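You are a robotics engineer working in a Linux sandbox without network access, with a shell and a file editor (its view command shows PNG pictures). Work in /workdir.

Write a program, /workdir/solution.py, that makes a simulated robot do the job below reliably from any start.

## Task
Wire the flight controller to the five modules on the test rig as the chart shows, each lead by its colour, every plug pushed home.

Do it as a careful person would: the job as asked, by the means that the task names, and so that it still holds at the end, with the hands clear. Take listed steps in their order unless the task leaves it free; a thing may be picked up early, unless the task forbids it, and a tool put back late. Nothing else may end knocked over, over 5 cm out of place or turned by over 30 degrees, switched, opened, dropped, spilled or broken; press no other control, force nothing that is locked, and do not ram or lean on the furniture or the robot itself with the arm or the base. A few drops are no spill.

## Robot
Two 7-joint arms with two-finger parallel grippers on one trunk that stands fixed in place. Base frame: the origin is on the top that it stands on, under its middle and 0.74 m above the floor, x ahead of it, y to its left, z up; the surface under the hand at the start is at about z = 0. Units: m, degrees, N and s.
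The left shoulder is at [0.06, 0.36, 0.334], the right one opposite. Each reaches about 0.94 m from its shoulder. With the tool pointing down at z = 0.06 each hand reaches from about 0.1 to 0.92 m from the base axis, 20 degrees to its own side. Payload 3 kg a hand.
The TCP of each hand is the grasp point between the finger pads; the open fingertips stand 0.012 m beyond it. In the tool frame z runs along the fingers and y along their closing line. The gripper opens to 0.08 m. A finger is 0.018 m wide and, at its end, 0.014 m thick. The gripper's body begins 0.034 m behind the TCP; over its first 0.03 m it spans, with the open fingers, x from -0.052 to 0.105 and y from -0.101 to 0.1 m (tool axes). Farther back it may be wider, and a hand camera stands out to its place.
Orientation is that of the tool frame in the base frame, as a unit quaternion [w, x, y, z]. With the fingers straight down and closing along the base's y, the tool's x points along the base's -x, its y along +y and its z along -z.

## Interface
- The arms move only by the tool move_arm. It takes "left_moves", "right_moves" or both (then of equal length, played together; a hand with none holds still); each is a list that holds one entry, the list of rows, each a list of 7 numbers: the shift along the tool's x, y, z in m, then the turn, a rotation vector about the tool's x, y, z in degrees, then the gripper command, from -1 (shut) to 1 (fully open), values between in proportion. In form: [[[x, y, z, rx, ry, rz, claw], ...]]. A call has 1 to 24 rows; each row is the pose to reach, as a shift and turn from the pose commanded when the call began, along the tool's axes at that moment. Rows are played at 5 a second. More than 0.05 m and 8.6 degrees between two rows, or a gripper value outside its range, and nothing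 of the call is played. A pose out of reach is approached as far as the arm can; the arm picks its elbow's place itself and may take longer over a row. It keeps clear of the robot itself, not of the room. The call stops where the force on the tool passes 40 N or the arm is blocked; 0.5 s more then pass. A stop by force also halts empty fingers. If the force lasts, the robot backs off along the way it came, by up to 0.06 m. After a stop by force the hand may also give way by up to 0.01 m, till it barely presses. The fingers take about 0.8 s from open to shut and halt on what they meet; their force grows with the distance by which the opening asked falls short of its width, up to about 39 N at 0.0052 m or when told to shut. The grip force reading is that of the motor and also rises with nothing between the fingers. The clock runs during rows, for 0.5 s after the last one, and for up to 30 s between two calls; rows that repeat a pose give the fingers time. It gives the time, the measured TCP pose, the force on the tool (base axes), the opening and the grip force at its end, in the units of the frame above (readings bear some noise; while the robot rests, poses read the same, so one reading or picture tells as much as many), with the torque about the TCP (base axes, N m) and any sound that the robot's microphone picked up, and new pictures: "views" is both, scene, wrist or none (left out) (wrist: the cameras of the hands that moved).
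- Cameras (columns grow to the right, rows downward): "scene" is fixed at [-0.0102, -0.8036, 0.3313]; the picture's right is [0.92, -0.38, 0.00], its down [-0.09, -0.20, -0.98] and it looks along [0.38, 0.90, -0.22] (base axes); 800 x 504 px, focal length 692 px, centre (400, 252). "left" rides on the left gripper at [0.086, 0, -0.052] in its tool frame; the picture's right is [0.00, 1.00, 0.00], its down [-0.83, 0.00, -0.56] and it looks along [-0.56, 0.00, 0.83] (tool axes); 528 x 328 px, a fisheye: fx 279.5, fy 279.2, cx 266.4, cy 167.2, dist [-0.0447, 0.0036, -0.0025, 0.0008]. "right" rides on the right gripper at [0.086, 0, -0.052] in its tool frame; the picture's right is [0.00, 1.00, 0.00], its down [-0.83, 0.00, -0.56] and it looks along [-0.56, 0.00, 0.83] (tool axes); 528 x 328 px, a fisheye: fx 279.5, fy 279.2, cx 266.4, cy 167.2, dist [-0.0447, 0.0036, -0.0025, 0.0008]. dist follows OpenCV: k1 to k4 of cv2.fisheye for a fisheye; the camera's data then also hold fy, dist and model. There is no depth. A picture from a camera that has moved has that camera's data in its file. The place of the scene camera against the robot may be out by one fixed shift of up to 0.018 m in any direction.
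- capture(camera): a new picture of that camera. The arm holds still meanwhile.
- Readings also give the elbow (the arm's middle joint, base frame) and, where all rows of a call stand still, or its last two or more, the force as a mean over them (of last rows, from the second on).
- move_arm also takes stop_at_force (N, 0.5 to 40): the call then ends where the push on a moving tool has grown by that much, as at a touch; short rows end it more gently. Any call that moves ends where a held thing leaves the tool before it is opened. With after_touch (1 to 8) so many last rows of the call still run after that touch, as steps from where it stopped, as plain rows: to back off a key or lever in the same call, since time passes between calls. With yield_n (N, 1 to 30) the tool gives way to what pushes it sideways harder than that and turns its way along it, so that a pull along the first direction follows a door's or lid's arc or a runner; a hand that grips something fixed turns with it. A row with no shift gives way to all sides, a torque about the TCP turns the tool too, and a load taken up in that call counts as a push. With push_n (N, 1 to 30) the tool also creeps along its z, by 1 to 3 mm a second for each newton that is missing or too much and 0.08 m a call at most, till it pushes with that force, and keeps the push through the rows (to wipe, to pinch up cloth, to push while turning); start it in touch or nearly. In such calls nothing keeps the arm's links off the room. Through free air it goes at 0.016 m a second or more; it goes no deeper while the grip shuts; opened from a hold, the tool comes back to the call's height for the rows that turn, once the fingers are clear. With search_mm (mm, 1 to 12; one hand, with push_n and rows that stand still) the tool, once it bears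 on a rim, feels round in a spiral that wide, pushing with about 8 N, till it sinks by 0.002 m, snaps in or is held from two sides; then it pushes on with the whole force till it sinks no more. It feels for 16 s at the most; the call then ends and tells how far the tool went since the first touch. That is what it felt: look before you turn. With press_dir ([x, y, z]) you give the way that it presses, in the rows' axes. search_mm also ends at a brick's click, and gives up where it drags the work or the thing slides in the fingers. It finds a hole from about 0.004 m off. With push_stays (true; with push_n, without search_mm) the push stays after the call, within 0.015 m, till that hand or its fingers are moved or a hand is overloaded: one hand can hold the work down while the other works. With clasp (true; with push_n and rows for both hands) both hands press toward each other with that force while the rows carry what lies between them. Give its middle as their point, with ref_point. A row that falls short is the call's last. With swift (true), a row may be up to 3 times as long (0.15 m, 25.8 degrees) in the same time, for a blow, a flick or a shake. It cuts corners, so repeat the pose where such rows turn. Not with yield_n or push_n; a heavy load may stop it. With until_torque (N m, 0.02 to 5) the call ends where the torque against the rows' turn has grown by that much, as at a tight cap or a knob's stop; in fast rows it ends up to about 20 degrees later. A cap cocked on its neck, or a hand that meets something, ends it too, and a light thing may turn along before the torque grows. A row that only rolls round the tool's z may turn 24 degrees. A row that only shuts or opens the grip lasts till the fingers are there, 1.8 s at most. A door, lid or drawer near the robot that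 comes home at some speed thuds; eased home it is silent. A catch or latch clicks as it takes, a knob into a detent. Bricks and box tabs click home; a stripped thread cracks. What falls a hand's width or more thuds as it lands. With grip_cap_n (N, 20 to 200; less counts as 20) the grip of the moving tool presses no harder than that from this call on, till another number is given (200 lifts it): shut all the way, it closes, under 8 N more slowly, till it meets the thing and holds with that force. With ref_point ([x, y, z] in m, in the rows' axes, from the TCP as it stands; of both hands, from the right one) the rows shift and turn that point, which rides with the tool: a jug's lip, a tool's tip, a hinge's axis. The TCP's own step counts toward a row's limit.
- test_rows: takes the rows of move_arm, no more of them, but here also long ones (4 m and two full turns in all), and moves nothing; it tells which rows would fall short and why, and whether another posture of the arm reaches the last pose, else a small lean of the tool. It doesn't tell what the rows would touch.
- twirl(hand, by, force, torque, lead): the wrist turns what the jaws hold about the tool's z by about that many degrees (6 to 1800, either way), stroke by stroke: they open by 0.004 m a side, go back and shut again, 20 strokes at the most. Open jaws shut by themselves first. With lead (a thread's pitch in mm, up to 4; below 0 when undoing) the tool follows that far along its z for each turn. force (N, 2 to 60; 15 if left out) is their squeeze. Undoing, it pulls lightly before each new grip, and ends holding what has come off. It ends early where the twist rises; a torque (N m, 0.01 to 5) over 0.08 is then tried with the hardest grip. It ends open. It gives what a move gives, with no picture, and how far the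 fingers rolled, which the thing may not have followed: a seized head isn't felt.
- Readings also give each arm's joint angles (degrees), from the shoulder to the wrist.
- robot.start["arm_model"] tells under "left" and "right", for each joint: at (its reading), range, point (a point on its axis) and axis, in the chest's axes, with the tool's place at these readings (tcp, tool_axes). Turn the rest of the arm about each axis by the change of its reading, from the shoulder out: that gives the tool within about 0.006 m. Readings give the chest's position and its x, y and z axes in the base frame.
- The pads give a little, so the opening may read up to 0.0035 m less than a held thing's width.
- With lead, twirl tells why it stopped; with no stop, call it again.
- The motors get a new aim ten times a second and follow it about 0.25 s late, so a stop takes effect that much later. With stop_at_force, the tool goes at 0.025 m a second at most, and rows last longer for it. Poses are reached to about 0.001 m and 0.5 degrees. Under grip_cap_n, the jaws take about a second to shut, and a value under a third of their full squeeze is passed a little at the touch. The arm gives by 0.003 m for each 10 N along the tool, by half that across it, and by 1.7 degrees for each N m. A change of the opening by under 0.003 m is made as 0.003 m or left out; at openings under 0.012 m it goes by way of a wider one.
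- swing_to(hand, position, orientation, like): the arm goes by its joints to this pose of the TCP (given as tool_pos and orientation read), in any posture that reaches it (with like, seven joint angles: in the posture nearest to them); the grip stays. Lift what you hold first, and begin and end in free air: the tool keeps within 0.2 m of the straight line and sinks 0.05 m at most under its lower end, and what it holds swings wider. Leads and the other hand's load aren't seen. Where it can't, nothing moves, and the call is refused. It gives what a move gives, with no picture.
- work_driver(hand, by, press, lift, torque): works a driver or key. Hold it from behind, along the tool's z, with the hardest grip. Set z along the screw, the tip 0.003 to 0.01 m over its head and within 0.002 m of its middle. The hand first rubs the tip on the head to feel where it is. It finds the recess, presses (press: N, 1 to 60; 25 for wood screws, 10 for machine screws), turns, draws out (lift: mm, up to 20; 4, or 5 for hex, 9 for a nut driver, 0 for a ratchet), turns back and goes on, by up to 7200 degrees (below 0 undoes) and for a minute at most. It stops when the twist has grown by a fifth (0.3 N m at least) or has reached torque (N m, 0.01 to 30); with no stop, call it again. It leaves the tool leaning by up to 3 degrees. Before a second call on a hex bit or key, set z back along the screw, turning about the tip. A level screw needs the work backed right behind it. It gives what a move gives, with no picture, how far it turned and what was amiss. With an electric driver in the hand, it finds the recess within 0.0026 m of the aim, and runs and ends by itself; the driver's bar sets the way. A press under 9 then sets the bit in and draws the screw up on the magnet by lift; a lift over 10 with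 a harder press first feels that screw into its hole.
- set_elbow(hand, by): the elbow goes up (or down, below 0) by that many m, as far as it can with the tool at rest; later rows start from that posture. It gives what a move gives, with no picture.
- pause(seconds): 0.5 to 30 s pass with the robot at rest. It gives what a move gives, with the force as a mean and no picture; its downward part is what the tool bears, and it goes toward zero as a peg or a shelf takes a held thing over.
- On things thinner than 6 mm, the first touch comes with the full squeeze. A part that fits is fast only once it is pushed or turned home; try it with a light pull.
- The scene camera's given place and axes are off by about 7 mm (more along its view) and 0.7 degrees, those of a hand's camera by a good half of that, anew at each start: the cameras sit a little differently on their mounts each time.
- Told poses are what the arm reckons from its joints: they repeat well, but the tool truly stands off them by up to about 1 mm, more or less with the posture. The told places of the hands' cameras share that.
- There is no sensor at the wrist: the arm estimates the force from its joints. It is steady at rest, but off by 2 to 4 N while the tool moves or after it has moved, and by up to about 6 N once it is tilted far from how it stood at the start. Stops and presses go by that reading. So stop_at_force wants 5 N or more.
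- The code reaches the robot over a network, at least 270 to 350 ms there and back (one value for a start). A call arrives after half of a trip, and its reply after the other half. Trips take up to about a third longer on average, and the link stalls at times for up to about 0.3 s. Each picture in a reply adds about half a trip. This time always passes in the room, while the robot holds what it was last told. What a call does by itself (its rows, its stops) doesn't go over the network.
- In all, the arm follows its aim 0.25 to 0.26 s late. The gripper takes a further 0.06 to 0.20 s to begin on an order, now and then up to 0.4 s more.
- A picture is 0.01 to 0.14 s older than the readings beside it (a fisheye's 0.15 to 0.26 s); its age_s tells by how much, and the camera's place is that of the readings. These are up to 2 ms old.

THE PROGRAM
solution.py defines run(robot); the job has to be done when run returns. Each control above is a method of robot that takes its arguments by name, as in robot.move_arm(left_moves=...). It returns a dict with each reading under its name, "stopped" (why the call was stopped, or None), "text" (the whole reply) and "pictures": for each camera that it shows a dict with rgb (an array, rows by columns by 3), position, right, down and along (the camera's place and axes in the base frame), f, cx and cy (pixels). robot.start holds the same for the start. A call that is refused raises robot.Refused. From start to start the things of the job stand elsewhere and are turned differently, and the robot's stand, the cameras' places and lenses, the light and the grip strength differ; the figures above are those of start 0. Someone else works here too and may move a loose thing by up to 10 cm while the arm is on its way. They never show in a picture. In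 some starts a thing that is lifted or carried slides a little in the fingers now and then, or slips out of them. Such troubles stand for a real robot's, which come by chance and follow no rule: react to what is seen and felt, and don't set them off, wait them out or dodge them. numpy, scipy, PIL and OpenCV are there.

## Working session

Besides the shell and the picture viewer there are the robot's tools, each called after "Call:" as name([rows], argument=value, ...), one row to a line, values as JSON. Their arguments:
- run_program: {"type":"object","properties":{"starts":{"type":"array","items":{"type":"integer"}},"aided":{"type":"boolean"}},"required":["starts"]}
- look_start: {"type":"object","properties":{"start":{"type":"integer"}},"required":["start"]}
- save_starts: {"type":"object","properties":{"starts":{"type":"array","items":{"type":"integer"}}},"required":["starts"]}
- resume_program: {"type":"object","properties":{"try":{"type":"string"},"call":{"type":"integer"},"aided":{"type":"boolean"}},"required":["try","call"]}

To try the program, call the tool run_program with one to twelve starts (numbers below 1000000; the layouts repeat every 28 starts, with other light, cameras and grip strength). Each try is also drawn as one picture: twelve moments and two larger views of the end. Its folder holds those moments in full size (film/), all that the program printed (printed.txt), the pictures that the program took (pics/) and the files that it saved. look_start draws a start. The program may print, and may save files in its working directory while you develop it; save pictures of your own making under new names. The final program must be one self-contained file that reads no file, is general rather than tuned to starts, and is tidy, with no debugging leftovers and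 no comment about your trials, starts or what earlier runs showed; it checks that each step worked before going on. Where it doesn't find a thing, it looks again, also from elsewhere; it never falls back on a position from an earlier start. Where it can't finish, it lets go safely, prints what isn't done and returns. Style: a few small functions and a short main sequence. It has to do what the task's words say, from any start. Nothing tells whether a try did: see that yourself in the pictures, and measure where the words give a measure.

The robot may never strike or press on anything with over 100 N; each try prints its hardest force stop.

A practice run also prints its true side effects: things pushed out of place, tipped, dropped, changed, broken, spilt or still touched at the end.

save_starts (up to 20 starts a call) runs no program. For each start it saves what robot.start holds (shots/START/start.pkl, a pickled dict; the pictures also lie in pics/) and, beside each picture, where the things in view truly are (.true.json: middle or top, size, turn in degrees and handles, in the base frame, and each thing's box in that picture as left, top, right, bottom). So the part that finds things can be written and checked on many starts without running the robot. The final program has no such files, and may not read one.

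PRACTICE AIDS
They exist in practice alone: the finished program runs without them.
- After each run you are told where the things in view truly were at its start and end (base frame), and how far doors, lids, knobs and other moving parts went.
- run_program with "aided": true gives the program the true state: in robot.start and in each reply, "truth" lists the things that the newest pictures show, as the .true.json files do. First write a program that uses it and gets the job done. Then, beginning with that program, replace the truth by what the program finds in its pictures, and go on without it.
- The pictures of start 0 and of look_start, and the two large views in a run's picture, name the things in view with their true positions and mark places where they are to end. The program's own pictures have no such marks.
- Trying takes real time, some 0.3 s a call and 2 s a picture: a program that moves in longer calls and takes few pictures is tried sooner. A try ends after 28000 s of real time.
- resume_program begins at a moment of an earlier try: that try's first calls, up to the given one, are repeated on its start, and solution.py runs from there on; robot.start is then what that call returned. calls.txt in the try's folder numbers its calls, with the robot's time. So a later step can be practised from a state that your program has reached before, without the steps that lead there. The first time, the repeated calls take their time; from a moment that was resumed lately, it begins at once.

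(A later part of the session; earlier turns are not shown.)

```bash
cd /workdir; cat dev/parts/e_plan.py dev/parts/z_dev.py dev/build.py; cat dev/sv.py dev/lib.py
```

```text
# ---------------------------------------------------------------- the job

Step = namedtuple("Step", "cost plug socket anchor")


def standing_out(view, colour, index):
    """How far the back of a plug in this socket stands from the face, or None without a plug."""
    xs = np.arange(-0.008, -0.05, -0.0005)
    top = grid(xs, (-0.006, -0.005, 0.005, 0.006), (HALF_HEIGHT,)) + socket_place(index)
    fill = view.sample(view.mask(colour), top).reshape(len(xs), -1).mean(1)
    if fill[(xs < -0.012) & (xs > -0.022)].mean() < 0.6:
        return None
    return -xs[np.argmax((fill < 0.5) & (xs < -0.02))]


def survey(arms, wiring, elsewhere):
    """Looks down on table and sockets; gives the map and the sockets that hold their plug."""
    arms.openings = {hand: 0.08 for hand in SIDES}
    x, y, z, tilt = ((-0.03, 0, 0.26, -30), (-0.1, 0.04, 0.24, -15), (-0.1, -0.04, 0.3, -28))[elsewhere % 3]
    views = []
    for left, right in ((0.35, -0.12), (0.12, -0.35)):
        views += arms.look({"left": tool([x, y + left, z], 0, tilt),
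                            "right": tool([x, y + right, z], 0, tilt)})
    table = Table(views, (-0.36, -0.62), (0.08, 0.62), 0.0015)
    outs = [standing_out(min(views, key=lambda v: abs(v.camera[1, 3] - SOCKETS[index].y)), colour, index)
            for index, colour in enumerate(wiring)]
    note("survey", table=table, views=views, outs=[o and round(o * 1000, 1) for o in outs], wiring=wiring)  # DEV
    return table, [index for index, out in enumerate(outs) if out is not None]


def hindrance(table, wiring, loose, first, later):
    """How much harder the later lead gets to wire when the first is wired before it."""
    left, right = (SOCKETS[i].y for i, colour in enumerate(wiring) if colour == first)
    depth = np.sqrt(LEAD_LENGTH ** 2 - (left - right) ** 2) / 2
    angle = np.linspace(0, np.pi, 50)
    loop = np.stack([-0.034 - depth * np.sin(angle), (left + right + (left - right) * np.cos(angle)) / 2], 1)
    goals = [SOCKETS[i].y for i, colour in enumerate(wiring) if colour == later]
    travel = abs(np.mean(goals) - np.mean([plug.y for plug in loose[later]]))
    cost = 0.0
    for plug in loose[later]:
        inside = right < plug.y < left and plug.x > np.interp(plug.y, loop[::-1, 1], loop[::-1, 0])
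        gap = np.hypot(*(loop - [plug.x, plug.y]).T).min()
        cost += inside * (0.3 + 4 * travel) + np.exp(-(gap / 0.025) ** 2)
    for plug in loose[first]:
        cost += min(table.clutter(plug, BODY, [later]) * 15, 2.5)
        cost += min(table.clutter(plug, np.vstack([FINGER, FINGER * [1, -1, 1]]), [later]) * 5, 0.6)
    return cost


def next_step(table, wiring, seated, setbacks):
    """The plug to take next and its socket, so that the leads get least in each other's way."""
    wanted = Counter(colour for index, colour in enumerate(wiring) if index not in seated)
    loose = {colour: sorted(table.plugs(colour)[:count], key=lambda plug: -plug.y)
             for colour, count in wanted.items()}
    loose = {colour: plugs for colour, plugs in loose.items() if plugs}
    costs = {pair: hindrance(table, wiring, loose, *pair) for pair in permutations(loose, 2)}
    steps = []
    for colour, plugs in loose.items():
        cost = setbacks[colour] // 3 * 4 + min(sum(costs[pair] for pair in combinations(order, 2))
                                               for order in permutations(loose) if order[0] == colour)
        ends = [index for index, c in enumerate(wiring) if c == colour]
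        if wanted[colour] == 1:
            taken, free = sorted(ends, key=lambda index: index not in seated)
            steps.append(Step(cost - 3, plugs[0], free, (-0.034, SOCKETS[taken].y)))
        elif len(plugs) == 2:
            for plug, other, index, side in zip(plugs, plugs[::-1], ends, (1, -1)):
                ahead = side * (SOCKETS[index].y - other.y)
                steps.append(Step(cost + 3 * (ahead < 0.04) + ahead + covered(table, plug), plug, index,
                                  (other.x, other.y)))
        else:
            index = min(ends, key=lambda i: abs(SOCKETS[i].y - plugs[0].y))
            steps.append(Step(cost + 10, plugs[0], index, (plugs[0].x - 0.1, plugs[0].y)))
    note("options", loose=loose, steps=[s[:3] for s in sorted(steps, key=lambda step: step.cost)])  # DEV
    return min(steps, key=lambda step: step.cost, default=None)


def handiest(arms, *places):
    """The hands, first the one that has these places best within its reach."""
    places = apply(arms.rig, places)[:, :2]
    return sorted(SIDES, key=lambda hand: abs(
        np.linalg.norm(places - [0.06, 0.36 * SIDES[hand]], axis=1) - 0.58).max())


def choose_grasp(arms, step, seated, lane):
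    """A hand and its lean that can both pick the plug and push it into the socket, or None."""
    plug, place = step.plug, socket_place(step.socket)
    tilts = [tilt for tilt in (12, 22, 25, 0) if tilt >= SOCKETS[step.socket].tilt + 3]
    turns = dict.fromkeys(-np.clip(plug.heading, -turn, turn) for turn in (0, 12, 25))
    for hand in handiest(arms, [plug.x, plug.y, 0], place):
        grasps = [Grasp(hand, tilt, turn) for turn, tilt in product(turns, tilts)]
        grasps = [grasp for grasp in grasps if clear_of_rig(grasp_pose(plug, grasp), seated)]
        if grasps:
            arms.take_turn(hand, np.clip(plug.y, -0.3, 0.3))
        for grasp in grasps:
            start, goal = grasp_pose(plug, grasp), tool(place + [-0.017, 0, 0.008], 0, grasp.tilt)
            if arms.reaches(hand, [moved(start, [0, 0, 0.14]), start, *carry_path(start, goal, lane), goal]):
                return grasp
    return None


def connect(arms, step, grasp, chart, seated, lane):
    hand = grasp.hand
    plug, table = look_closely(arms, hand, step.plug)
    try:
        held = pick(arms, plug, grasp, table, seated)
        try:
            goal = holding(held, socket_place(step.socket) - [0.017, 0, 0])
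            carry(arms, hand, carry_path(arms.at(hand), goal, lane))
            plug_in(arms, hand, plug.colour, step.socket, held)
        except Setback as setback:
            if holds_plug(arms, hand):
                print(f"{setback}; laying it down")
                here = plug._replace(x=arms.at(hand)[0, 3], y=arms.at(hand)[1, 3], heading=0)
                spot = free_spot(arms, hand, chart, here, step.anchor)
                lay_down(arms, hand, grasp_pose(spot, grasp._replace(turn=0)))
            raise
    finally:
        let_go(arms, hand)


def clear(arms, step, chart, seated):
    hand = handiest(arms, [step.plug.x - 0.05, step.plug.y, 0])[0]
    arms.take_turn(hand, np.clip(step.plug.y, -0.3, 0.3))
    plug, table = look_closely(arms, hand, step.plug)
    try:
        tow(arms, hand, plug, table, seated, free_spot(arms, hand, chart, plug, step.anchor))
    finally:
        let_go(arms, hand)


def wire(arms, wiring):
    """Works plug by plug, each time from a new look; gives the sockets that stay empty."""
    setbacks, misses = Counter(), 0
    for _ in range(24):
        table, seated = survey(arms, wiring, misses)
        if len(seated) == len(SOCKETS) or misses > 3:
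            break
        step = next_step(table, wiring, seated, setbacks)
        if step is None:
            misses += 1
            continue
        misses, colour = 0, step.plug.colour
        lane = len([i for i in seated if wiring[i] == colour]) == 0 and abs(SOCKETS[step.socket].y - step.anchor[1]) > 0.27
        try:
            grasp = None if setbacks[colour] % 3 == 2 else choose_grasp(arms, step, seated, lane)
            if grasp is None:
                setbacks[colour] += 1
                clear(arms, step, table, seated)
            else:
                connect(arms, step, grasp, table, seated, lane)
                setbacks[colour] = 0
        except Setback as setback:
            print(setback)
            setbacks[colour] += 1
    return [socket.name for index, socket in enumerate(SOCKETS) if index not in seated]


def run(robot):
    arms = Arms(robot)
    try:
        find_rig(arms)
        calibrate(arms)
        empty = wire(arms, read_chart(arms))
        print(f"Not plugged in: {', '.join(empty)}." if empty else "All five leads are plugged in.")
    except Setback as setback:
        print(f"No lead is plugged in: {setback}.")
    arms.move({hand: arms.aside(hand) for hand in SIDES})


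# DEVHOOKS
import pickle as _pk, os as _os
_LOG = []; _TXT = []; _ST = dict(n=0, arms=None)
_COL = dict(red=(255, 0, 0), yellow=(255, 255, 0), green=(0, 255, 0), blue=(60, 60, 255), white=(255, 255, 255), black=(0, 0, 0))
_print = print
def print(*a):
    _say('PRINT ' + ' '.join(map(str, a))); _print('[%d]' % _ST['n'], *a)
def _say(s):
    with open('notes.txt', 'a') as f: f.write('%3d %s\n' % (_ST['n'], s))
def _f(v):
    if isinstance(v, Plug): return '%s(%.0f,%.0f,%.0f s%.2f)' % (v.colour[0], v.x * 1e3, v.y * 1e3, v.heading, v.score)
    if isinstance(v, Grasp): return '%s/%d/%d' % (v.hand, v.tilt, v.turn)
    if isinstance(v, np.ndarray): return '[' + ' '.join('%.3g' % (round(x, 4)) for x in v.ravel()) + ']'
    if isinstance(v, (float, np.floating)): return '%.3g' % v
    if isinstance(v, (list, tuple)): return '(' + ' '.join(map(_f, v)) + ')'
    if isinstance(v, dict): return ' '.join('%s:%s' % (k, _f(x)) for k, x in v.items())
    return str(v)
def _plain(v):
    if isinstance(v, View): return dict(hand=v.hand, camera=v.camera, pic=v.lens)
    if isinstance(v, (list, tuple)): return [_plain(x) for x in v]
    if isinstance(v, dict): return {k: _plain(x) for k, x in v.items()}
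    return v
def note(tag, **k):
    arms = k.pop('arms', None); k.pop('table', None); A = _ST['arms']
    if 'hand' in k: k['at'] = A.at(k['hand'])
    if tag == 'options': k['steps'] = k['steps'][:3]; k['loose'] = [p for v in k['loose'].values() for p in v]
    with open('log.pkl', 'ab') as f: _pk.dump(dict(_plain(k), tag=tag, n=_ST['n'], truth=_ST.get('truth'), rig=A.rig), f)
    _say(tag + ' ' + _f({a: b for a, b in k.items() if a not in ('views', 'expected', 'rig', 'mounts', 'wiring', 'seen', 'at', 'hand')}))
class _Proxy:
    def __init__(s, r): s._r = r; s.start = r.start; s.Refused = r.Refused; _ST['aided'] = 'truth' in r.start
    def __getattr__(s, name):
        def call(**k):
            d = getattr(s._r, name)(**k); _ST['n'] += 1
            if d.get('truth'): _ST['truth'] = d['truth']
            extra = [l[:150] for l in d['text'].split('\n') if l.startswith('heard') and 'snap' not in l or ('reach' in l or 'short' in l) and 'every row' not in l]
            if name != 'set_elbow' and (d.get('stopped') or extra): _say('   ! %s %s %s' % (name, d.get('stopped') or '', extra))
            return d
        return call
_run, _init, _move = run, Arms.__init__, Arms.move
def _init2(s, r): _init(s, r); _ST['arms'] = s
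def _move2(s, goals, *a, **k):
    ok = _move(s, goals, *a, **k)
    if not ok: _say('   ! move missed ' + _f({h: (g[:3, 3], row_between(s.at(h), g), s.force(h)) for h, g in goals.items()}))
    return ok
Arms.__init__, Arms.move = _init2, _move2
def run(robot):
    _run(_Proxy(robot))
    _print('clock', _ST['arms'].reading['clock'], 'calls', _ST['n'])
import sys,glob,re
P='/workdir/dev/parts/'
core=''.join(open(f).read() for f in sorted(glob.glob(P+'[a-e]_*.py')))
if len(sys.argv)>1 and sys.argv[1]=='final':
    out=''.join(l for l in core.splitlines(True) if not l.rstrip().endswith('# DEV'))
else:
    out=core+open(P+'z_dev.py').read()+(open(sys.argv[1]).read() if len(sys.argv)>1 else '')
compile(out,'s','exec'); open('/workdir/solution.py','w').write(out); print(len(out.splitlines()),'lines')
exec(open('/workdir/dev/lib.py').read())
# usage: sv.py RUN [survey|close|both] [from to]
L=load(sys.argv[1]); kind=sys.argv[2]; a,b=(int(sys.argv[3]),int(sys.argv[4])) if len(sys.argv)>3 else (0,9999)
ims=[]
for i,l in enumerate(L):
    if not a<=l['n']<=b or l['tag']!=kind: continue
    V=[mkview(v) for v in l['views']]
    if kind=='survey':
        lo,hi,c=(-0.3,-0.5),(0.04,0.5),0.0013; T=Table(V,lo,hi,c); P=[Plug(*p) for p in L[i+1].get('loose',[])] if i+1<len(L) else []
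        ims.append(label(outline(photo(V,lo,hi,c),T,P),l['n']))
    else:
        p=Plug(*l['plug']); lo,hi,c=(p.x-.07,p.y-.07),(p.x+.07,p.y+.07),0.0004; T=Table(V,lo,hi,c)
        ims.append(label(outline(photo(V,lo,hi,c),T,[Plug(*q) for q in l['plugs']]),l['n']))
C.save('/workdir/pics/a.png',C.tile(ims[:12],2 if kind=='survey' else 4))
import sys,glob,pickle,time; sys.path.insert(0,'/workdir/dev')
import common as C
for f in sorted(glob.glob('/workdir/dev/parts/[a-e]_*.py')): exec(compile(open(f).read(),f,'exec'))
NOTES=[]
def note(tag,**k): NOTES.append((tag,k))
np.set_printoptions(suppress=True,linewidth=200,precision=2)
def rundir(r): return glob.glob(f'/workdir/runs/{r}*')[0] if '_' not in r else '/workdir/runs/'+r
def load(r):
    L=[]
    with open(rundir(r)+'/log.pkl','rb') as f:
        while True:
            try: L.append(pickle.load(f))
            except EOFError: return L
def mkview(d):
    v=View(d['hand'],d['pic']); v.camera=d['camera']; return v
COL=dict(red=(255,0,0),yellow=(255,255,0),green=(0,255,0),blue=(60,60,255),white=(255,255,255),black=(0,0,0))
def outline(im,T,plugs):
    for p in plugs:
        q=(laid(p[1:4],np.array([[.013,.009],[.023,0],[.013,-.009],[-.013,-.009],[-.013,.009]]))[0]-T.low)/T.cell
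        cv2.polylines(im,[q[:,::-1].round().astype(np.int32)],True,(255,0,255),1)
    return im[::-1,::-1].copy()
def draw(T,plugs=()):
    im=np.full((*T.maps['red'].shape,3),110.)
    for c,m in T.maps.items(): im=im*(1-m[...,None])+m[...,None]*np.array(COL[c])
    return outline(im.astype(np.uint8).copy(),T,plugs)
def photo(views,low,high,cell,z=0.007):
    x,y=np.meshgrid(*(np.arange(a,b,cell) for a,b in zip(low,high)),indexing='ij'); P=np.stack([x,y,x*0+z],-1)
    near=np.argmin([abs(y-v.camera[1,3]) for v in views],0)
    return np.stack([np.choose(near,[v.sample(np.ascontiguousarray(v.rgb[...,c]),P) for v in views]) for c in range(3)],-1).__mul__(125).clip(0,255).astype(np.uint8)
def label(im,t): return cv2.putText(np.ascontiguousarray(im),str(t),(4,16),0,0.5,(255,0,255),1)
def heldpic(v,T,k=4,mark=True):
    c=v.pixels(T[:3,3]).round().astype(int); o=c-45; o=o.clip(0,[437,237])
    im=cv2.resize((v.rgb[o[1]:o[1]+90,o[0]:o[0]+90]*140).clip(0,255).astype(np.uint8),None,fx=k,fy=k,interpolation=cv2.INTER_CUBIC)
    if mark:
        for pts,_ in EDGES:
            for q in v.pixels(apply(T,pts)): cv2.circle(im,tuple(((q-o+.5)*k-.5).round().astype(int).tolist()),1,(255,0,255),-1)
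    return im[::-1,::-1].copy()
```

Call:
run_program(starts=[16,5])

```text
start 16: the program ran to its end; ended at 151 s after 61 calls; force stops 0; side effects: none; picture: runs/012_start16/film.png
truly, at the start (base frame, m): yellow lead middle [0.264, -0.345, 0.003]; yellow plug middle [0.361, -0.269, 0.007], turned -77.0 degrees; yellow plug middle [0.385, -0.37, 0.007], turned -77.0 degrees; blue lead middle [0.279, 0.2, 0.003]; blue plug middle [0.398, 0.233, 0.007], turned -99.0 degrees; blue plug middle [0.381, 0.131, 0.007], turned -99.0 degrees; red lead middle [0.278, -0.013, 0.003]; red plug middle [0.362, 0.078, 0.007], turned -67.0 degrees; red plug middle [0.402, -0.018, 0.007], turned -67.0 degrees; green lead middle [0.249, -0.489, 0.003]; green plug middle [0.366, -0.447, 0.007], turned -95.0 degrees; green plug middle [0.357, -0.55, 0.007], turned -95.0 degrees; white lead middle [0.258, -0.187, 0.003]; white plug middle [0.359, -0.116, 0.007], turned -80.0 degrees; white plug middle [0.378, -0.218, 0.007], turned -80.0 degrees; wiring chart middle [0.664, -0.13, 0.133], turned -89.0 degrees
truly, at the end (base frame, m): yellow lead middle [0.264, -0.345, 0.003]; yellow plug middle [0.361, -0.269, 0.007], turned -77.0 degrees; yellow plug middle [0.385, -0.37, 0.007], turned -77.0 degrees; blue lead middle [0.279, 0.2, 0.003]; blue plug middle [0.398, 0.233, 0.007], turned -99.0 degrees; blue plug middle [0.381, 0.131, 0.007], turned -99.0 degrees; red lead middle [0.278, -0.013, 0.003]; red plug middle [0.362, 0.078, 0.007], turned -67.0 degrees; red plug middle [0.402, -0.018, 0.007], turned -67.0 degrees; green lead middle [0.249, -0.489, 0.003]; green plug middle [0.366, -0.447, 0.007], turned -95.0 degrees; green plug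 middle [0.357, -0.55, 0.007], turned -95.0 degrees; white lead middle [0.258, -0.187, 0.003]; white plug middle [0.359, -0.116, 0.007], turned -80.0 degrees; white plug middle [0.378, -0.218, 0.007], turned -80.0 degrees
[60] No lead is plugged in: the chart could not be read.
clock 151.3 calls 61

start 5: the program ran to its end; ended at 1270 s after 691 calls; force stops 2, the hardest at 53 N; side effects: none; picture: runs/012_start5/film.png
truly, at the start (base frame, m): yellow lead middle [0.299, -0.241, 0.003]; yellow plug middle [0.388, -0.156, 0.007], turned -71.0 degrees; yellow plug middle [0.422, -0.254, 0.007], turned -71.0 degrees; blue lead middle [0.272, 0.217, 0.003]; blue plug middle [0.352, 0.31, 0.007], turned -66.0 degrees; blue plug middle [0.396, 0.216, 0.007], turned -66.0 degrees; red lead middle [0.212, 0.078, 0.003]; red plug middle [0.317, 0.143, 0.007], turned -83.0 degrees; red plug middle [0.329, 0.039, 0.007], turned -83.0 degrees; green lead middle [0.238, -0.438, 0.003]; green plug middle [0.324, -0.349, 0.007], turned -69.0 degrees; green plug middle [0.361, -0.446, 0.007], turned -69.0 degrees; white lead middle [0.302, -0.058, 0.003]; white plug middle [0.402, 0.015, 0.007], turned -78.0 degrees; white plug middle [0.423, -0.087, 0.007], turned -78.0 degrees; wiring chart middle [0.669, -0.05, 0.133], turned -90.0 degrees
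truly, at the end (base frame, m): yellow lead middle [0.353, -0.074, 0.016]; yellow plug middle [0.451, 0.054, 0.035], turned -86.0 degrees; yellow plug middle [0.45, -0.183, 0.036], turned -95.0 degrees; blue lead middle [0.349, 0.118, 0.017]; blue plug middle [0.452, 0.22, 0.036], turned -90.0 degrees; blue plug middle [0.452, 0.015, 0.036], turned -91.0 degrees; red lead middle [0.442, -0.23, 0.075]; red plug middle [0.419, -0.112, 0.013], turned -132.0 degrees; red plug middle [0.45, -0.333, 0.037], turned -95.0 degrees; green lead middle [0.238, -0.438, 0.003]; green plug middle [0.324, -0.349, 0.007], turned -69.0 degrees; green plug middle [0.361, -0.446, 0.007], turned -69.0 degrees; white lead middle [0.345, -0.182, 0.015]; white plug middle [0.452, -0.105, 0.036], turned -90.0 degrees; white plug middle [0.452, -0.26, 0.036], turned -90.0 degrees
[157] the lead held the hand back; laying it down
[164] the lead held the hand back
[372] the green cord offers no hold
[389] the green cord offers no hold
[404] the lead held the hand back; laying it down
[412] the lead held the hand back
[455] the green cord offers no hold
[498] the green cord offers no hold
[515] the green cord offers no hold
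[558] the green cord offers no hold
[599] the red cord offers no hold
[608] the red cord offers no hold
[672] the red cord offers no hold
[681] the red cord offers no hold
[690] the red cord offers no hold
[690] Not plugged in: RADIO, BAT, RX.
clock 1269.9 calls 691
```

```bash
cd /workdir; cat runs/012_start16/notes.txt | cut -c1-260; echo; head -150 runs/012_start5/notes.txt | cut -c1-260
```

```text
  2 rough place:[0.464 -0.159] x:0.34 y:-0.05
  7    ! move_arm  ['left hand out of reach, approached as far as the arm can: row 6 (row 6: the arm would meet the other arm; short by 0.01 m and 2.0 degrees)']
 11 calibrated values:[2.97 10.3 25.1 -2.93 1.78 -3.79 -3.15 11.1 -0.312 0 0 0 0 0 0] counts:left:23 total:23
 14 calibrated values:[-0.0671 0.0162 -0.191 -2.47 1.61 -4.13 -3.37 9.22 0.473 0 0 0 0 0 0] counts:left:32 total:32
 25 calibrated values:[-1.54 -0.883 -0.174 -3.1 0.59 -5.1 -4.2 7.62 1.35 2.36 3.11 -7.46 -3.33 1.33 -12.4] counts:left:28 right:25 total:57
 28 calibrated values:[-0.353 -0.0105 -1.03 -3.02 0.325 -5.4 -4.29 7.1 1.89 1.8 2.6 -7.48 -4.94 3.53 -12.2] counts:left:28 right:36 total:69
 34 chart colours:(white white white white white white white white red)
 39 chart colours:(white white white white white white white white white red)
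 44 chart colours:(white white white white white white white white white white white red)
 49 chart colours:(white white white white white white white white white red)
 54 chart colours:(white white white white white white white white white white white red)
 59 chart colours:(white white white white white white white white white white red)
 60 PRINT No lead is plugged in: the chart could not be read.

  2 rough place:[0.468 -0.0514] x:0.34 y:-0.05
 11 calibrated values:[-2.59 1.16 16.7 2.11 0.428 6.45 -2.01 7.52 -3.2 0 0 0 0 0 0] counts:left:25 total:25
 14 calibrated values:[0.0079 -0.105 1.16 1.87 0.954 6.34 0.247 7.91 -3.86 0 0 0 0 0 0] counts:left:31 total:31
 25 calibrated values:[-0.373 -0.504 -0.319 1.39 0.707 6.12 0.0265 7.82 -3.48 0.367 2.25 -7.66 1.43 -2.78 -1.3] counts:left:31 right:25 total:56
 28 calibrated values:[-0.104 -0.0382 0.204 1.35 0.643 6.06 -0.0344 7.84 -3.53 0.143 2.62 -7.53 3.01 -2.11 -0.694] counts:left:31 right:34 total:65
 34 chart colours:(blue green yellow blue red green white yellow white red)
 37 survey outs:(None None None None None None None None None None)
 37 options loose:(b(-112,362,25 s1.36) b(-69,266,23 s1.33) g(-143,-298,22 s1.29) g(-105,-395,20 s1.34) y(-77,-105,20 s1.37) y(-43,-204,18 s1.29) r(-148,194,7 s1.33) r(-136,90,6 s1.34) w(-62,65,10 s1.26) w(-42,-35,14 s1.26)) steps:((2.92 y(-77,-105,20 s1.37) 2
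 42 close plugs:(y(-75,-107,18 s1.40)) plug:y(-77,-105,20 s1.37)
 42 pick grasp:left/12/0 gap:0.0015 entry:0 crowd:[0 0]
 47 gripped width:0.0172 plug:y(-75,-107,18 s1.40) grasp:left/12/0
 53 held back:[-0.45 -1.35] pitch:1.2 dark:0.928 sleeve:0.633 edge:0.662 colour:yellow
 53 sight hole:None
 54 held back:[-0.45 -0.45] pitch:0 dark:0.919 sleeve:0.598 edge:0.621 colour:yellow
 54 sight hole:None
 55 held back:[0.3 0.45] pitch:0 dark:0.926 sleeve:0.615 edge:0.65 colour:yellow
 55 sight hole:None
 59 push depth:3.11 force:[-1.7 0.7 -1] off:[-0.0548 0.211] snap:False
 60 push depth:4.49 force:[-3.4 0.0989 -0.2] off:[0.0456 0.211] snap:False
 61 push depth:5.79 force:[-7.1 1.2 3.2] off:[-0.454 0.311] snap:False
 62 push depth:6.57 force:[-10.1 0.397 2] off:[-0.254 0.311] snap:False
 63 push depth:9.57 force:[-9.2 0.697 3.3] off:[-0.253 0.111] snap:False
 64 push depth:11.1 force:[-11.4 2.7 4.5] off:[-0.552 0.0107] snap:True
 72 survey outs:(None None 27 None None None None None None None)
 72 options loose:(b(-112,362,25 s1.37) b(-69,266,23 s1.34) g(-143,-298,22 s1.31) g(-105,-395,20 s1.34) r(-147,194,8 s1.34) r(-136,90,6 s0.88) w(-62,65,9 s1.28) w(-42,-35,13 s1.26) y(-99,-140,-46 s1.37)) steps:((-0.405 y(-99,-140,-46 s1.37) 7) (1.77 w(-42,-35,
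 77 close plugs:(y(-96,-141,-46 s1.40)) plug:y(-99,-140,-46 s1.37)
 77 pick grasp:left/12/0 gap:0.0015 entry:0 crowd:[0 0]
 82 gripped width:0.0172 plug:y(-96,-141,-46 s1.40) grasp:left/12/0
 86 held back:[-0.9 0.15] pitch:-1 dark:0.94 sleeve:0.527 edge:0.648 colour:yellow
 86 sight hole:None
 87 held back:[0.45 0.15] pitch:0 dark:0.945 sleeve:0.534 edge:0.655 colour:yellow
 87 sight hole:None
 88 held back:[-0.15 -0.3] pitch:0.2 dark:0.941 sleeve:0.547 edge:0.698 colour:yellow
 88 sight hole:None
 91 push depth:1.95 force:[1.2 1.1 0.3] off:[-0.151 -0.503] snap:False
 92 push depth:3.11 force:[-2.2 1.3 -2.7] off:[0.149 -0.703] snap:False
 93 push depth:3.91 force:[-5.7 1.7 -1.5] off:[-0.151 -0.603] snap:False
 94 push depth:4.6 force:[-11.9 5 0.1] off:[-0.45 -0.503] snap:False
 95 push depth:6.1 force:[-15.6 5.7 1] off:[-0.15 -0.503] snap:False
 96 push depth:6.68 force:[-18.2 4.99 1] off:[-0.15 -0.603] snap:False
 97 push depth:6.78 force:[-24 7.99 3] off:[-0.15 -0.603] snap:False
 98 push depth:11.1 force:[-20.5 5.79 3.2] off:[-0.248 -0.603] snap:True
106 survey outs:(None None 27 None None None None 28.5 None None)
106 options loose:(b(-112,361,25 s1.37) b(-69,266,23 s1.34) g(-142,-298,22 s1.31) g(-105,-396,21 s1.33) r(-147,195,8 s1.33) r(-135,91,6 s1.36) w(-61,66,10 s1.30) w(-42,-35,14 s1.21)) steps:((0.364 w(-42,-35,14 s1.21) 8) (1.51 r(-135,91,6 s1.36) 9) (3.07 w(-61,
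110    ! test_rows  ['left hand would fall short: row 6 (row 6: the arm would meet the other arm; short by 0.008 m and 0.0 degrees; another posture of the arm reaches the l']
111    ! test_rows  ['left hand would fall short: row 6 (row 6: the arm would meet the other arm; short by 0.016 m and 0.0 degrees; another posture of the arm reaches the l']
112    ! test_rows  ['left hand would fall short: row 6 (row 6: the arm would meet the other arm; short by 0.007 m and 0.0 degrees; another posture of the arm reaches the l']
113    ! test_rows  ['left hand would fall short: row 6 (row 6: the arm would meet the other arm; short by 0.015 m and 0.0 degrees; another posture of the arm reaches the l']
114    ! test_rows  ['left hand would fall short: row 6 (row 6: the arm would meet the other arm; short by 0.007 m and 0.0 degrees; another posture of the arm reaches the l']
115    ! test_rows  ['left hand would fall short: row 6 (row 6: the arm would meet the other arm; short by 0.015 m and 0.0 degrees; another posture of the arm reaches the l']
119    ! test_rows  ["right hand would fall short: row 6 (row 6: the arm would meet the robot's body; short by 0.011 m and 0.0 degrees; another posture of the arm reaches t"]
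120    ! test_rows  ["right hand would fall short: row 6 (row 6: the arm would meet the robot's body; short by 0.02 m and 0.0 degrees; another posture of the arm reaches th"]
121    ! test_rows  ["right hand would fall short: row 6 (row 6: the arm would meet the robot's body; short by 0.006 m and 0.0 degrees; another posture of the arm reaches t"]
122    ! test_rows  ["right hand would fall short: row 6 (row 6: the arm would meet the robot's body; short by 0.018 m and 0.0 degrees; another posture of the arm reaches t"]
123    ! test_rows  ["right hand would fall short: row 6 (row 6: the arm would meet the robot's body; short by 0.007 m and 0.0 degrees; another posture of the arm reaches t"]
124    ! test_rows  ["right hand would fall short: row 6 (row 6: the arm would meet the robot's body; short by 0.017 m and 0.0 degrees; another posture of the arm reaches t"]
128 close plugs:(w(-41,-37,10 s1.34)) plug:w(-42,-35,14 s1.21)
129 tow place:w(-66,-41,10 s0.00) cost:0.02 spot:w(-100,-37,5 s0.00)
134 pinched width:0.0057
145 survey outs:(None None 27.5 None None None None 28.5 None None)
145 options loose:(b(-112,361,25 s1.36) b(-69,266,23 s1.33) g(-142,-297,21 s1.30) g(-106,-395,20 s1.33) r(-147,194,7 s1.32) r(-136,90,6 s1.34) w(-62,65,9 s1.28) w(-102,-37,9 s1.27)) steps:((0.365 w(-102,-37,9 s1.27) 8) (2.31 r(-136,90,6 s1.34) 9) (3.07 w(-62,6
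150 close plugs:(w(-101,-38,7 s1.37)) plug:w(-102,-37,9 s1.27)
150 pick grasp:left/22/0 gap:0.0015 entry:0 crowd:[0 0]
155 gripped width:0.0172 plug:w(-101,-38,7 s1.37) grasp:left/22/0
157    ! move_arm stopped in row 3 (left hand): the force on the tool changed by as much as was asked; the commanded pose now lies on the row's line, as far along as the tool got []
157    ! move missed left:([-0.17 -0.0899 0.075] [0.0171 -0.0113 -0.0077 0.857 0.201 1.95] [4.4 -0.299 0.4])
157 PRINT the lead held the hand back; laying it down
159    ! move_arm stopped in row 1 (left hand): the force on the tool changed by as much as was asked; the commanded pose now lies on the row's line, as far along as the tool got []
159    ! move missed left:([-0.198 -0.0929 0.075] [0.0418 -0.0143 -0.0175 0.894 0.485 2.18] [7.3 -1.5 0.4])
163    ! move_arm stopped in row 4 (left hand): the force on the tool passed its limit at 53 N (the readings are from after the stop); the commanded pose is now the measured one []
163    ! move missed left:([-0.157 -0.0763 0.2] [-0.0197 -0.0034 -0.0691 1.43 0.379 0.77] [2.3 0.601 -4.5])
164 PRINT the lead held the hand back
166 survey outs:(None None 28 None None None None 29 None None)
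166 options loose:(b(-112,361,25 s1.36) b(-69,266,23 s1.33) g(-143,-298,22 s1.31) g(-105,-396,20 s1.34) r(-148,195,8 s1.33) r(-136,91,6 s1.37) w(-63,66,6 s1.29) w(-137,-77,-15 s1.16)) steps:((0.382 w(-137,-77,-15 s1.16) 8) (1.66 r(-136,91,6 s1.37) 9) (3.07 g(-
170 close plugs:(w(-134,-77,-16 s1.25)) plug:w(-137,-77,-15 s1.16)
171 tow place:w(-186,-62,-20 s0.00) cost:0.16 spot:w(-110,-47,-8 s0.00)
176 pinched width:0.0023
188 survey outs:(None None 28.5 None None None None 30.5 None None)
188 options loose:(b(-112,362,25 s1.36) b(-69,266,23 s1.33) g(-142,-298,22 s1.30) g(-105,-396,20 s1.35) r(-147,194,8 s1.32) r(-136,90,7 s1.35) w(-63,65,1 s1.21) w(-115,-42,-1 s1.29)) steps:((2.71 r(-136,90,7 s1.35) 9) (3.25 g(-142,-298,22 s1.30) 1) (3.89 b(-69
192    ! test_rows  ['right hand would fall short: row 5 (row 5: joint 7 at its end (1 is at the shoulder); short by 0.084 m and 0.0 degrees; another posture of the arm rea']
193    ! test_rows  ["right hand would fall short: row 5, 6, 7 (row 5: the arm would meet the robot's body; short by 0.183 m and 0.0 degrees; another posture of the arm rea"]
194    ! test_rows  ["right hand would fall short: row 5, 6, 7 (row 5: the arm would meet the robot's body; short by 0.192 m and 0.0 degrees; another posture of the arm rea"]
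195    ! test_rows  ['right hand would fall short: row 5 (row 5: joint 4 at its end (1 is at the shoulder); short by 0.028 m and 0.0 degrees; another posture of the arm rea']
196    ! test_rows  ['right hand would fall short: row 5 (row 5: joint 7 at its end (1 is at the shoulder); short by 0.082 m and 0.0 degrees; another posture of the arm rea']
197    ! test_rows  ["right hand would fall short: row 5, 6, 7 (row 5: the arm would meet the robot's body; short by 0.181 m and 0.0 degrees; another posture of the arm rea"]
198    ! test_rows  ["right hand would fall short: row 5, 6, 7 (row 5: the arm would meet the robot's body; short by 0.191 m and 0.0 degrees; another posture of the arm rea"]
199    ! test_rows  ['right hand would fall short: row 5 (row 5: joint 4 at its end (1 is at the shoulder); short by 0.028 m and 0.0 degrees; another posture of the arm rea']
204 close plugs:(r(-134,90,7 s1.40)) plug:r(-136,90,7 s1.35)
204 pick grasp:left/12/0 gap:0.005 entry:0 crowd:[0 0.09]
209 gripped width:0.0169 plug:r(-134,90,7 s1.40) grasp:left/12/0
214 held back:[-0.3 -1.5] pitch:2.8 dark:0.906 sleeve:0.371 edge:0.157 colour:red
214 sight hole:[0 0.3 0.0772]
217 push depth:2.1 force:[1.1 -0.4 -2.2] off:[0.18 -0.483] snap:False
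218 push depth:3.45 force:[-3.5 -0.401 -3.1] off:[-0.319 -0.683] snap:False
219 push depth:4.03 force:[-7.3 1.4 -2] off:[-0.719 -0.883] snap:False
220 push depth:4.7 force:[-12.7 4.4 -1] off:[-0.519 -0.683] snap:False
221 push depth:4.98 force:[-18.1 7.49 0.7] off:[-0.519 -0.683] snap:False
222 push depth:6.95 force:[-19.9 8.79 2.2] off:[-0.218 -0.583] snap:False
223 push depth:7.02 force:[-25.4 10.9 3.1] off:[-0.218 -0.483] snap:False
224 push depth:11.5 force:[-19.4 7.89 -0.2] off:[-0.216 -0.683] snap:True
232 survey outs:(None None 28 None None None None 29.5 None 28.5)
232 options loose:(b(-112,361,25 s1.36) b(-69,266,23 s1.34) g(-143,-298,22 s1.29) g(-105,-395,21 s1.34) r(-213,43,102 s1.22) w(-64,63,14 s1.25) w(-96,-51,17 s1.24)) steps:((-1.61 r(-213,43,102 s1.22) 4) (1.28 b(-69,266,23 s1.34) 3) (1.75 g(-143,-298,22 s1.29) 
236    ! test_rows  ["left hand would fall short: row 1, 2, 3, 4, 5 (row 1: the arm would meet the robot's body; short by 0.013 m and 8.0 degrees; another posture of the ar"]
237    ! test_rows  ["left hand would fall short: row 1, 2, 3, 4, 5 (row 1: the arm would meet the robot's body; short by 0.022 m and 13.0 degrees; another posture of the a"]
238    ! test_rows  ["left hand would fall short: row 1, 2, 3, 4, 5 (row 1: the arm would meet the robot's body; short by 0.026 m and 16.0 degrees; another posture of the a"]
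239    ! test_rows  ["left hand would fall short: row 2 (row 2: the arm would meet the robot's body; short by 0.08 m and 0.0 degrees; another posture of the arm reaches the"]
241 close plugs:(r(-213,44,100 s1.40)) plug:r(-213,43,102 s1.22)
241 pick grasp:left/12/-12 gap:0.0015 entry:0 crowd:[0 0]
246 gripped width:0.0172 plug:r(-213,44,100 s1.40) grasp:left/12/-12
250 held back:[-0.3 1.95] pitch:-1.2 dark:0.932 sleeve:0.39 edge:0.516 colour:red
250 sight hole:None
251 held back:[-0 0.3] pitch:-0.2 dark:0.926 sleeve:0.35 edge:0.486 colour:red
251 sight hole:None
252 held back:[-0.3 0.15] pitch:0 dark:0.919 sleeve:0.344 edge:0.524 colour:red
252 sight hole:None
256 push depth:0.321 force:[-7.9 1.4 2.2] off:[-0.639 -0.366] snap:False
257 push depth:1.81 force:[-12 2.6 4.2] off:[-0.339 -0.366] snap:False
258 push depth:2.49 force:[-15.9 3.39 5.1] off:[-0.238 -0.266] snap:False
259 push depth:3.35 force:[-21.6 5.09 6] off:[-0.138 -0.166] snap:False
260 push depth:3.66 force:[-26.7 7.59 9.9] off:[-0.238 -0.266] snap:False
261 push depth:6.74 force:[-23 7.19 6.4] off:[-0.337 -0.166] snap:True
269 survey outs:(None None 28 None 27.5 None None 30.5 None 28.5)
269 options loose:(b(-112,362,25 s1.37) b(-69,266,23 s1.34) g(-142,-298,22 s1.31) g(-105,-395,20 s1.34) w(-72,60,14 s1.26) w(-95,-52,17 s1.10)) steps:((1.2 b(-69,266,23 s1.34) 3) (1.55 g(-142,-298,22 s1.31) 1) (3.69 g(-105,-395,20 s1.34) 5))
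274 close plugs:(b(-71,266,25 s1.40)) plug:b(-69,266,23 s1.34)
274 pick grasp:right/12/0 gap:0.0015 entry:0 crowd:[0 0]
279 gripped width:0.0172 plug:b(-71,266,25 s1.40) grasp:right/12/0
285 held back:[0.15 0.9] pitch:-2 dark:0.901 sleeve:0.466 edge:0.548 colour:blue
285 sight hole:[0 0.0671 -0.1]
289 push depth:2.36 force:[-4 -0.801 0.3] off:[0.325 -0.669] snap:False
290 push depth:2.78 force:[-9.3 -3.2 1.9] off:[0.225 -0.669] snap:False
291 push depth:4.56 force:[-12 -2.6 2.3] off:[0.126 -0.669] snap:False
292 push depth:4.95 force:[-15.7 -4.51 3.1] off:[0.126 -0.669] snap:False
293 push depth:8.75 force:[-12.5 -3.4 3.2] off:[0.0273 -0.669] snap:True
301 survey outs:(None None 28 27.5 28 None None 29.5 None 29)
301 options loose:(b(-119,336,64 s1.36) g(-143,-298,22 s1.28) g(-105,-395,20 s1.33) w(-72,60,14 s1.07) w(-94,-51,18 s1.09)) steps:((-2.11 b(-119,336,64 s1.36) 0) (2.44 g(-143,-298,22 s1.28) 1) (4.58 g(-105,-395,20 s1.33) 5))
306 close plugs:(b(-120,336,63 s1.40)) plug:b(-119,336,64 s1.36)
306 pick grasp:right/25/0 gap:0.0015 entry:0 crowd:[0 0]
311 gripped width:0.0169 plug:b(-120,336,63 s1.40) grasp:right/25/0
315 held back:[0.3 -0.3] pitch:1.8 dark:0.909 sleeve:0.487 edge:0.359 colour:blue
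315 sight hole:[0 0.081 0.416]
318 push depth:2.41 force:[-3 0.999 0.6] off:[-0.23 -0.569] snap:False
319 push depth:3.38 force:[-5.6 0.198 0.9] off:[-0.129 -0.469] snap:False
320 push depth:4.05 force:[-11.2 -2 2] off:[0.0708 -0.269] snap:False
321 push depth:5.45 force:[-12.7 -2.4 2.1] off:[-0.229 -0.0687] snap:False
322 push depth:6.23 force:[-16.8 -5.01 3] off:[-0.229 -0.169] snap:False
323 push depth:9.33 force:[-15.6 -5.41 2.7] off:[0.0725 -0.269] snap:True
331 survey outs:(27.5 None 28 27.5 27.5 None None 30.5 None 29)
331 options loose:(g(-143,-298,22 s1.23) g(-105,-395,20 s1.32) w(-73,59,12 s1.07) w(-95,-51,17 s1.12)) steps:((1.59 g(-143,-298,22 s1.23) 1) (3.72 g(-105,-395,20 s1.32) 5) (4.27 w(-95,-51,17 s1.12) 8))
335    ! test_rows  ['left hand would fall short: row 1, 2, 3, 4 (row 1: the arm would meet the other arm; short by 0.02 m and 4.0 degrees; another posture of the arm reach']
336    ! test_rows  ['left hand would fall short: row 1, 2, 3, 4, 5, 6 (row 1: the arm would meet the other arm; short by 0.04 m and 11.0 degrees; another posture of the ar']
```

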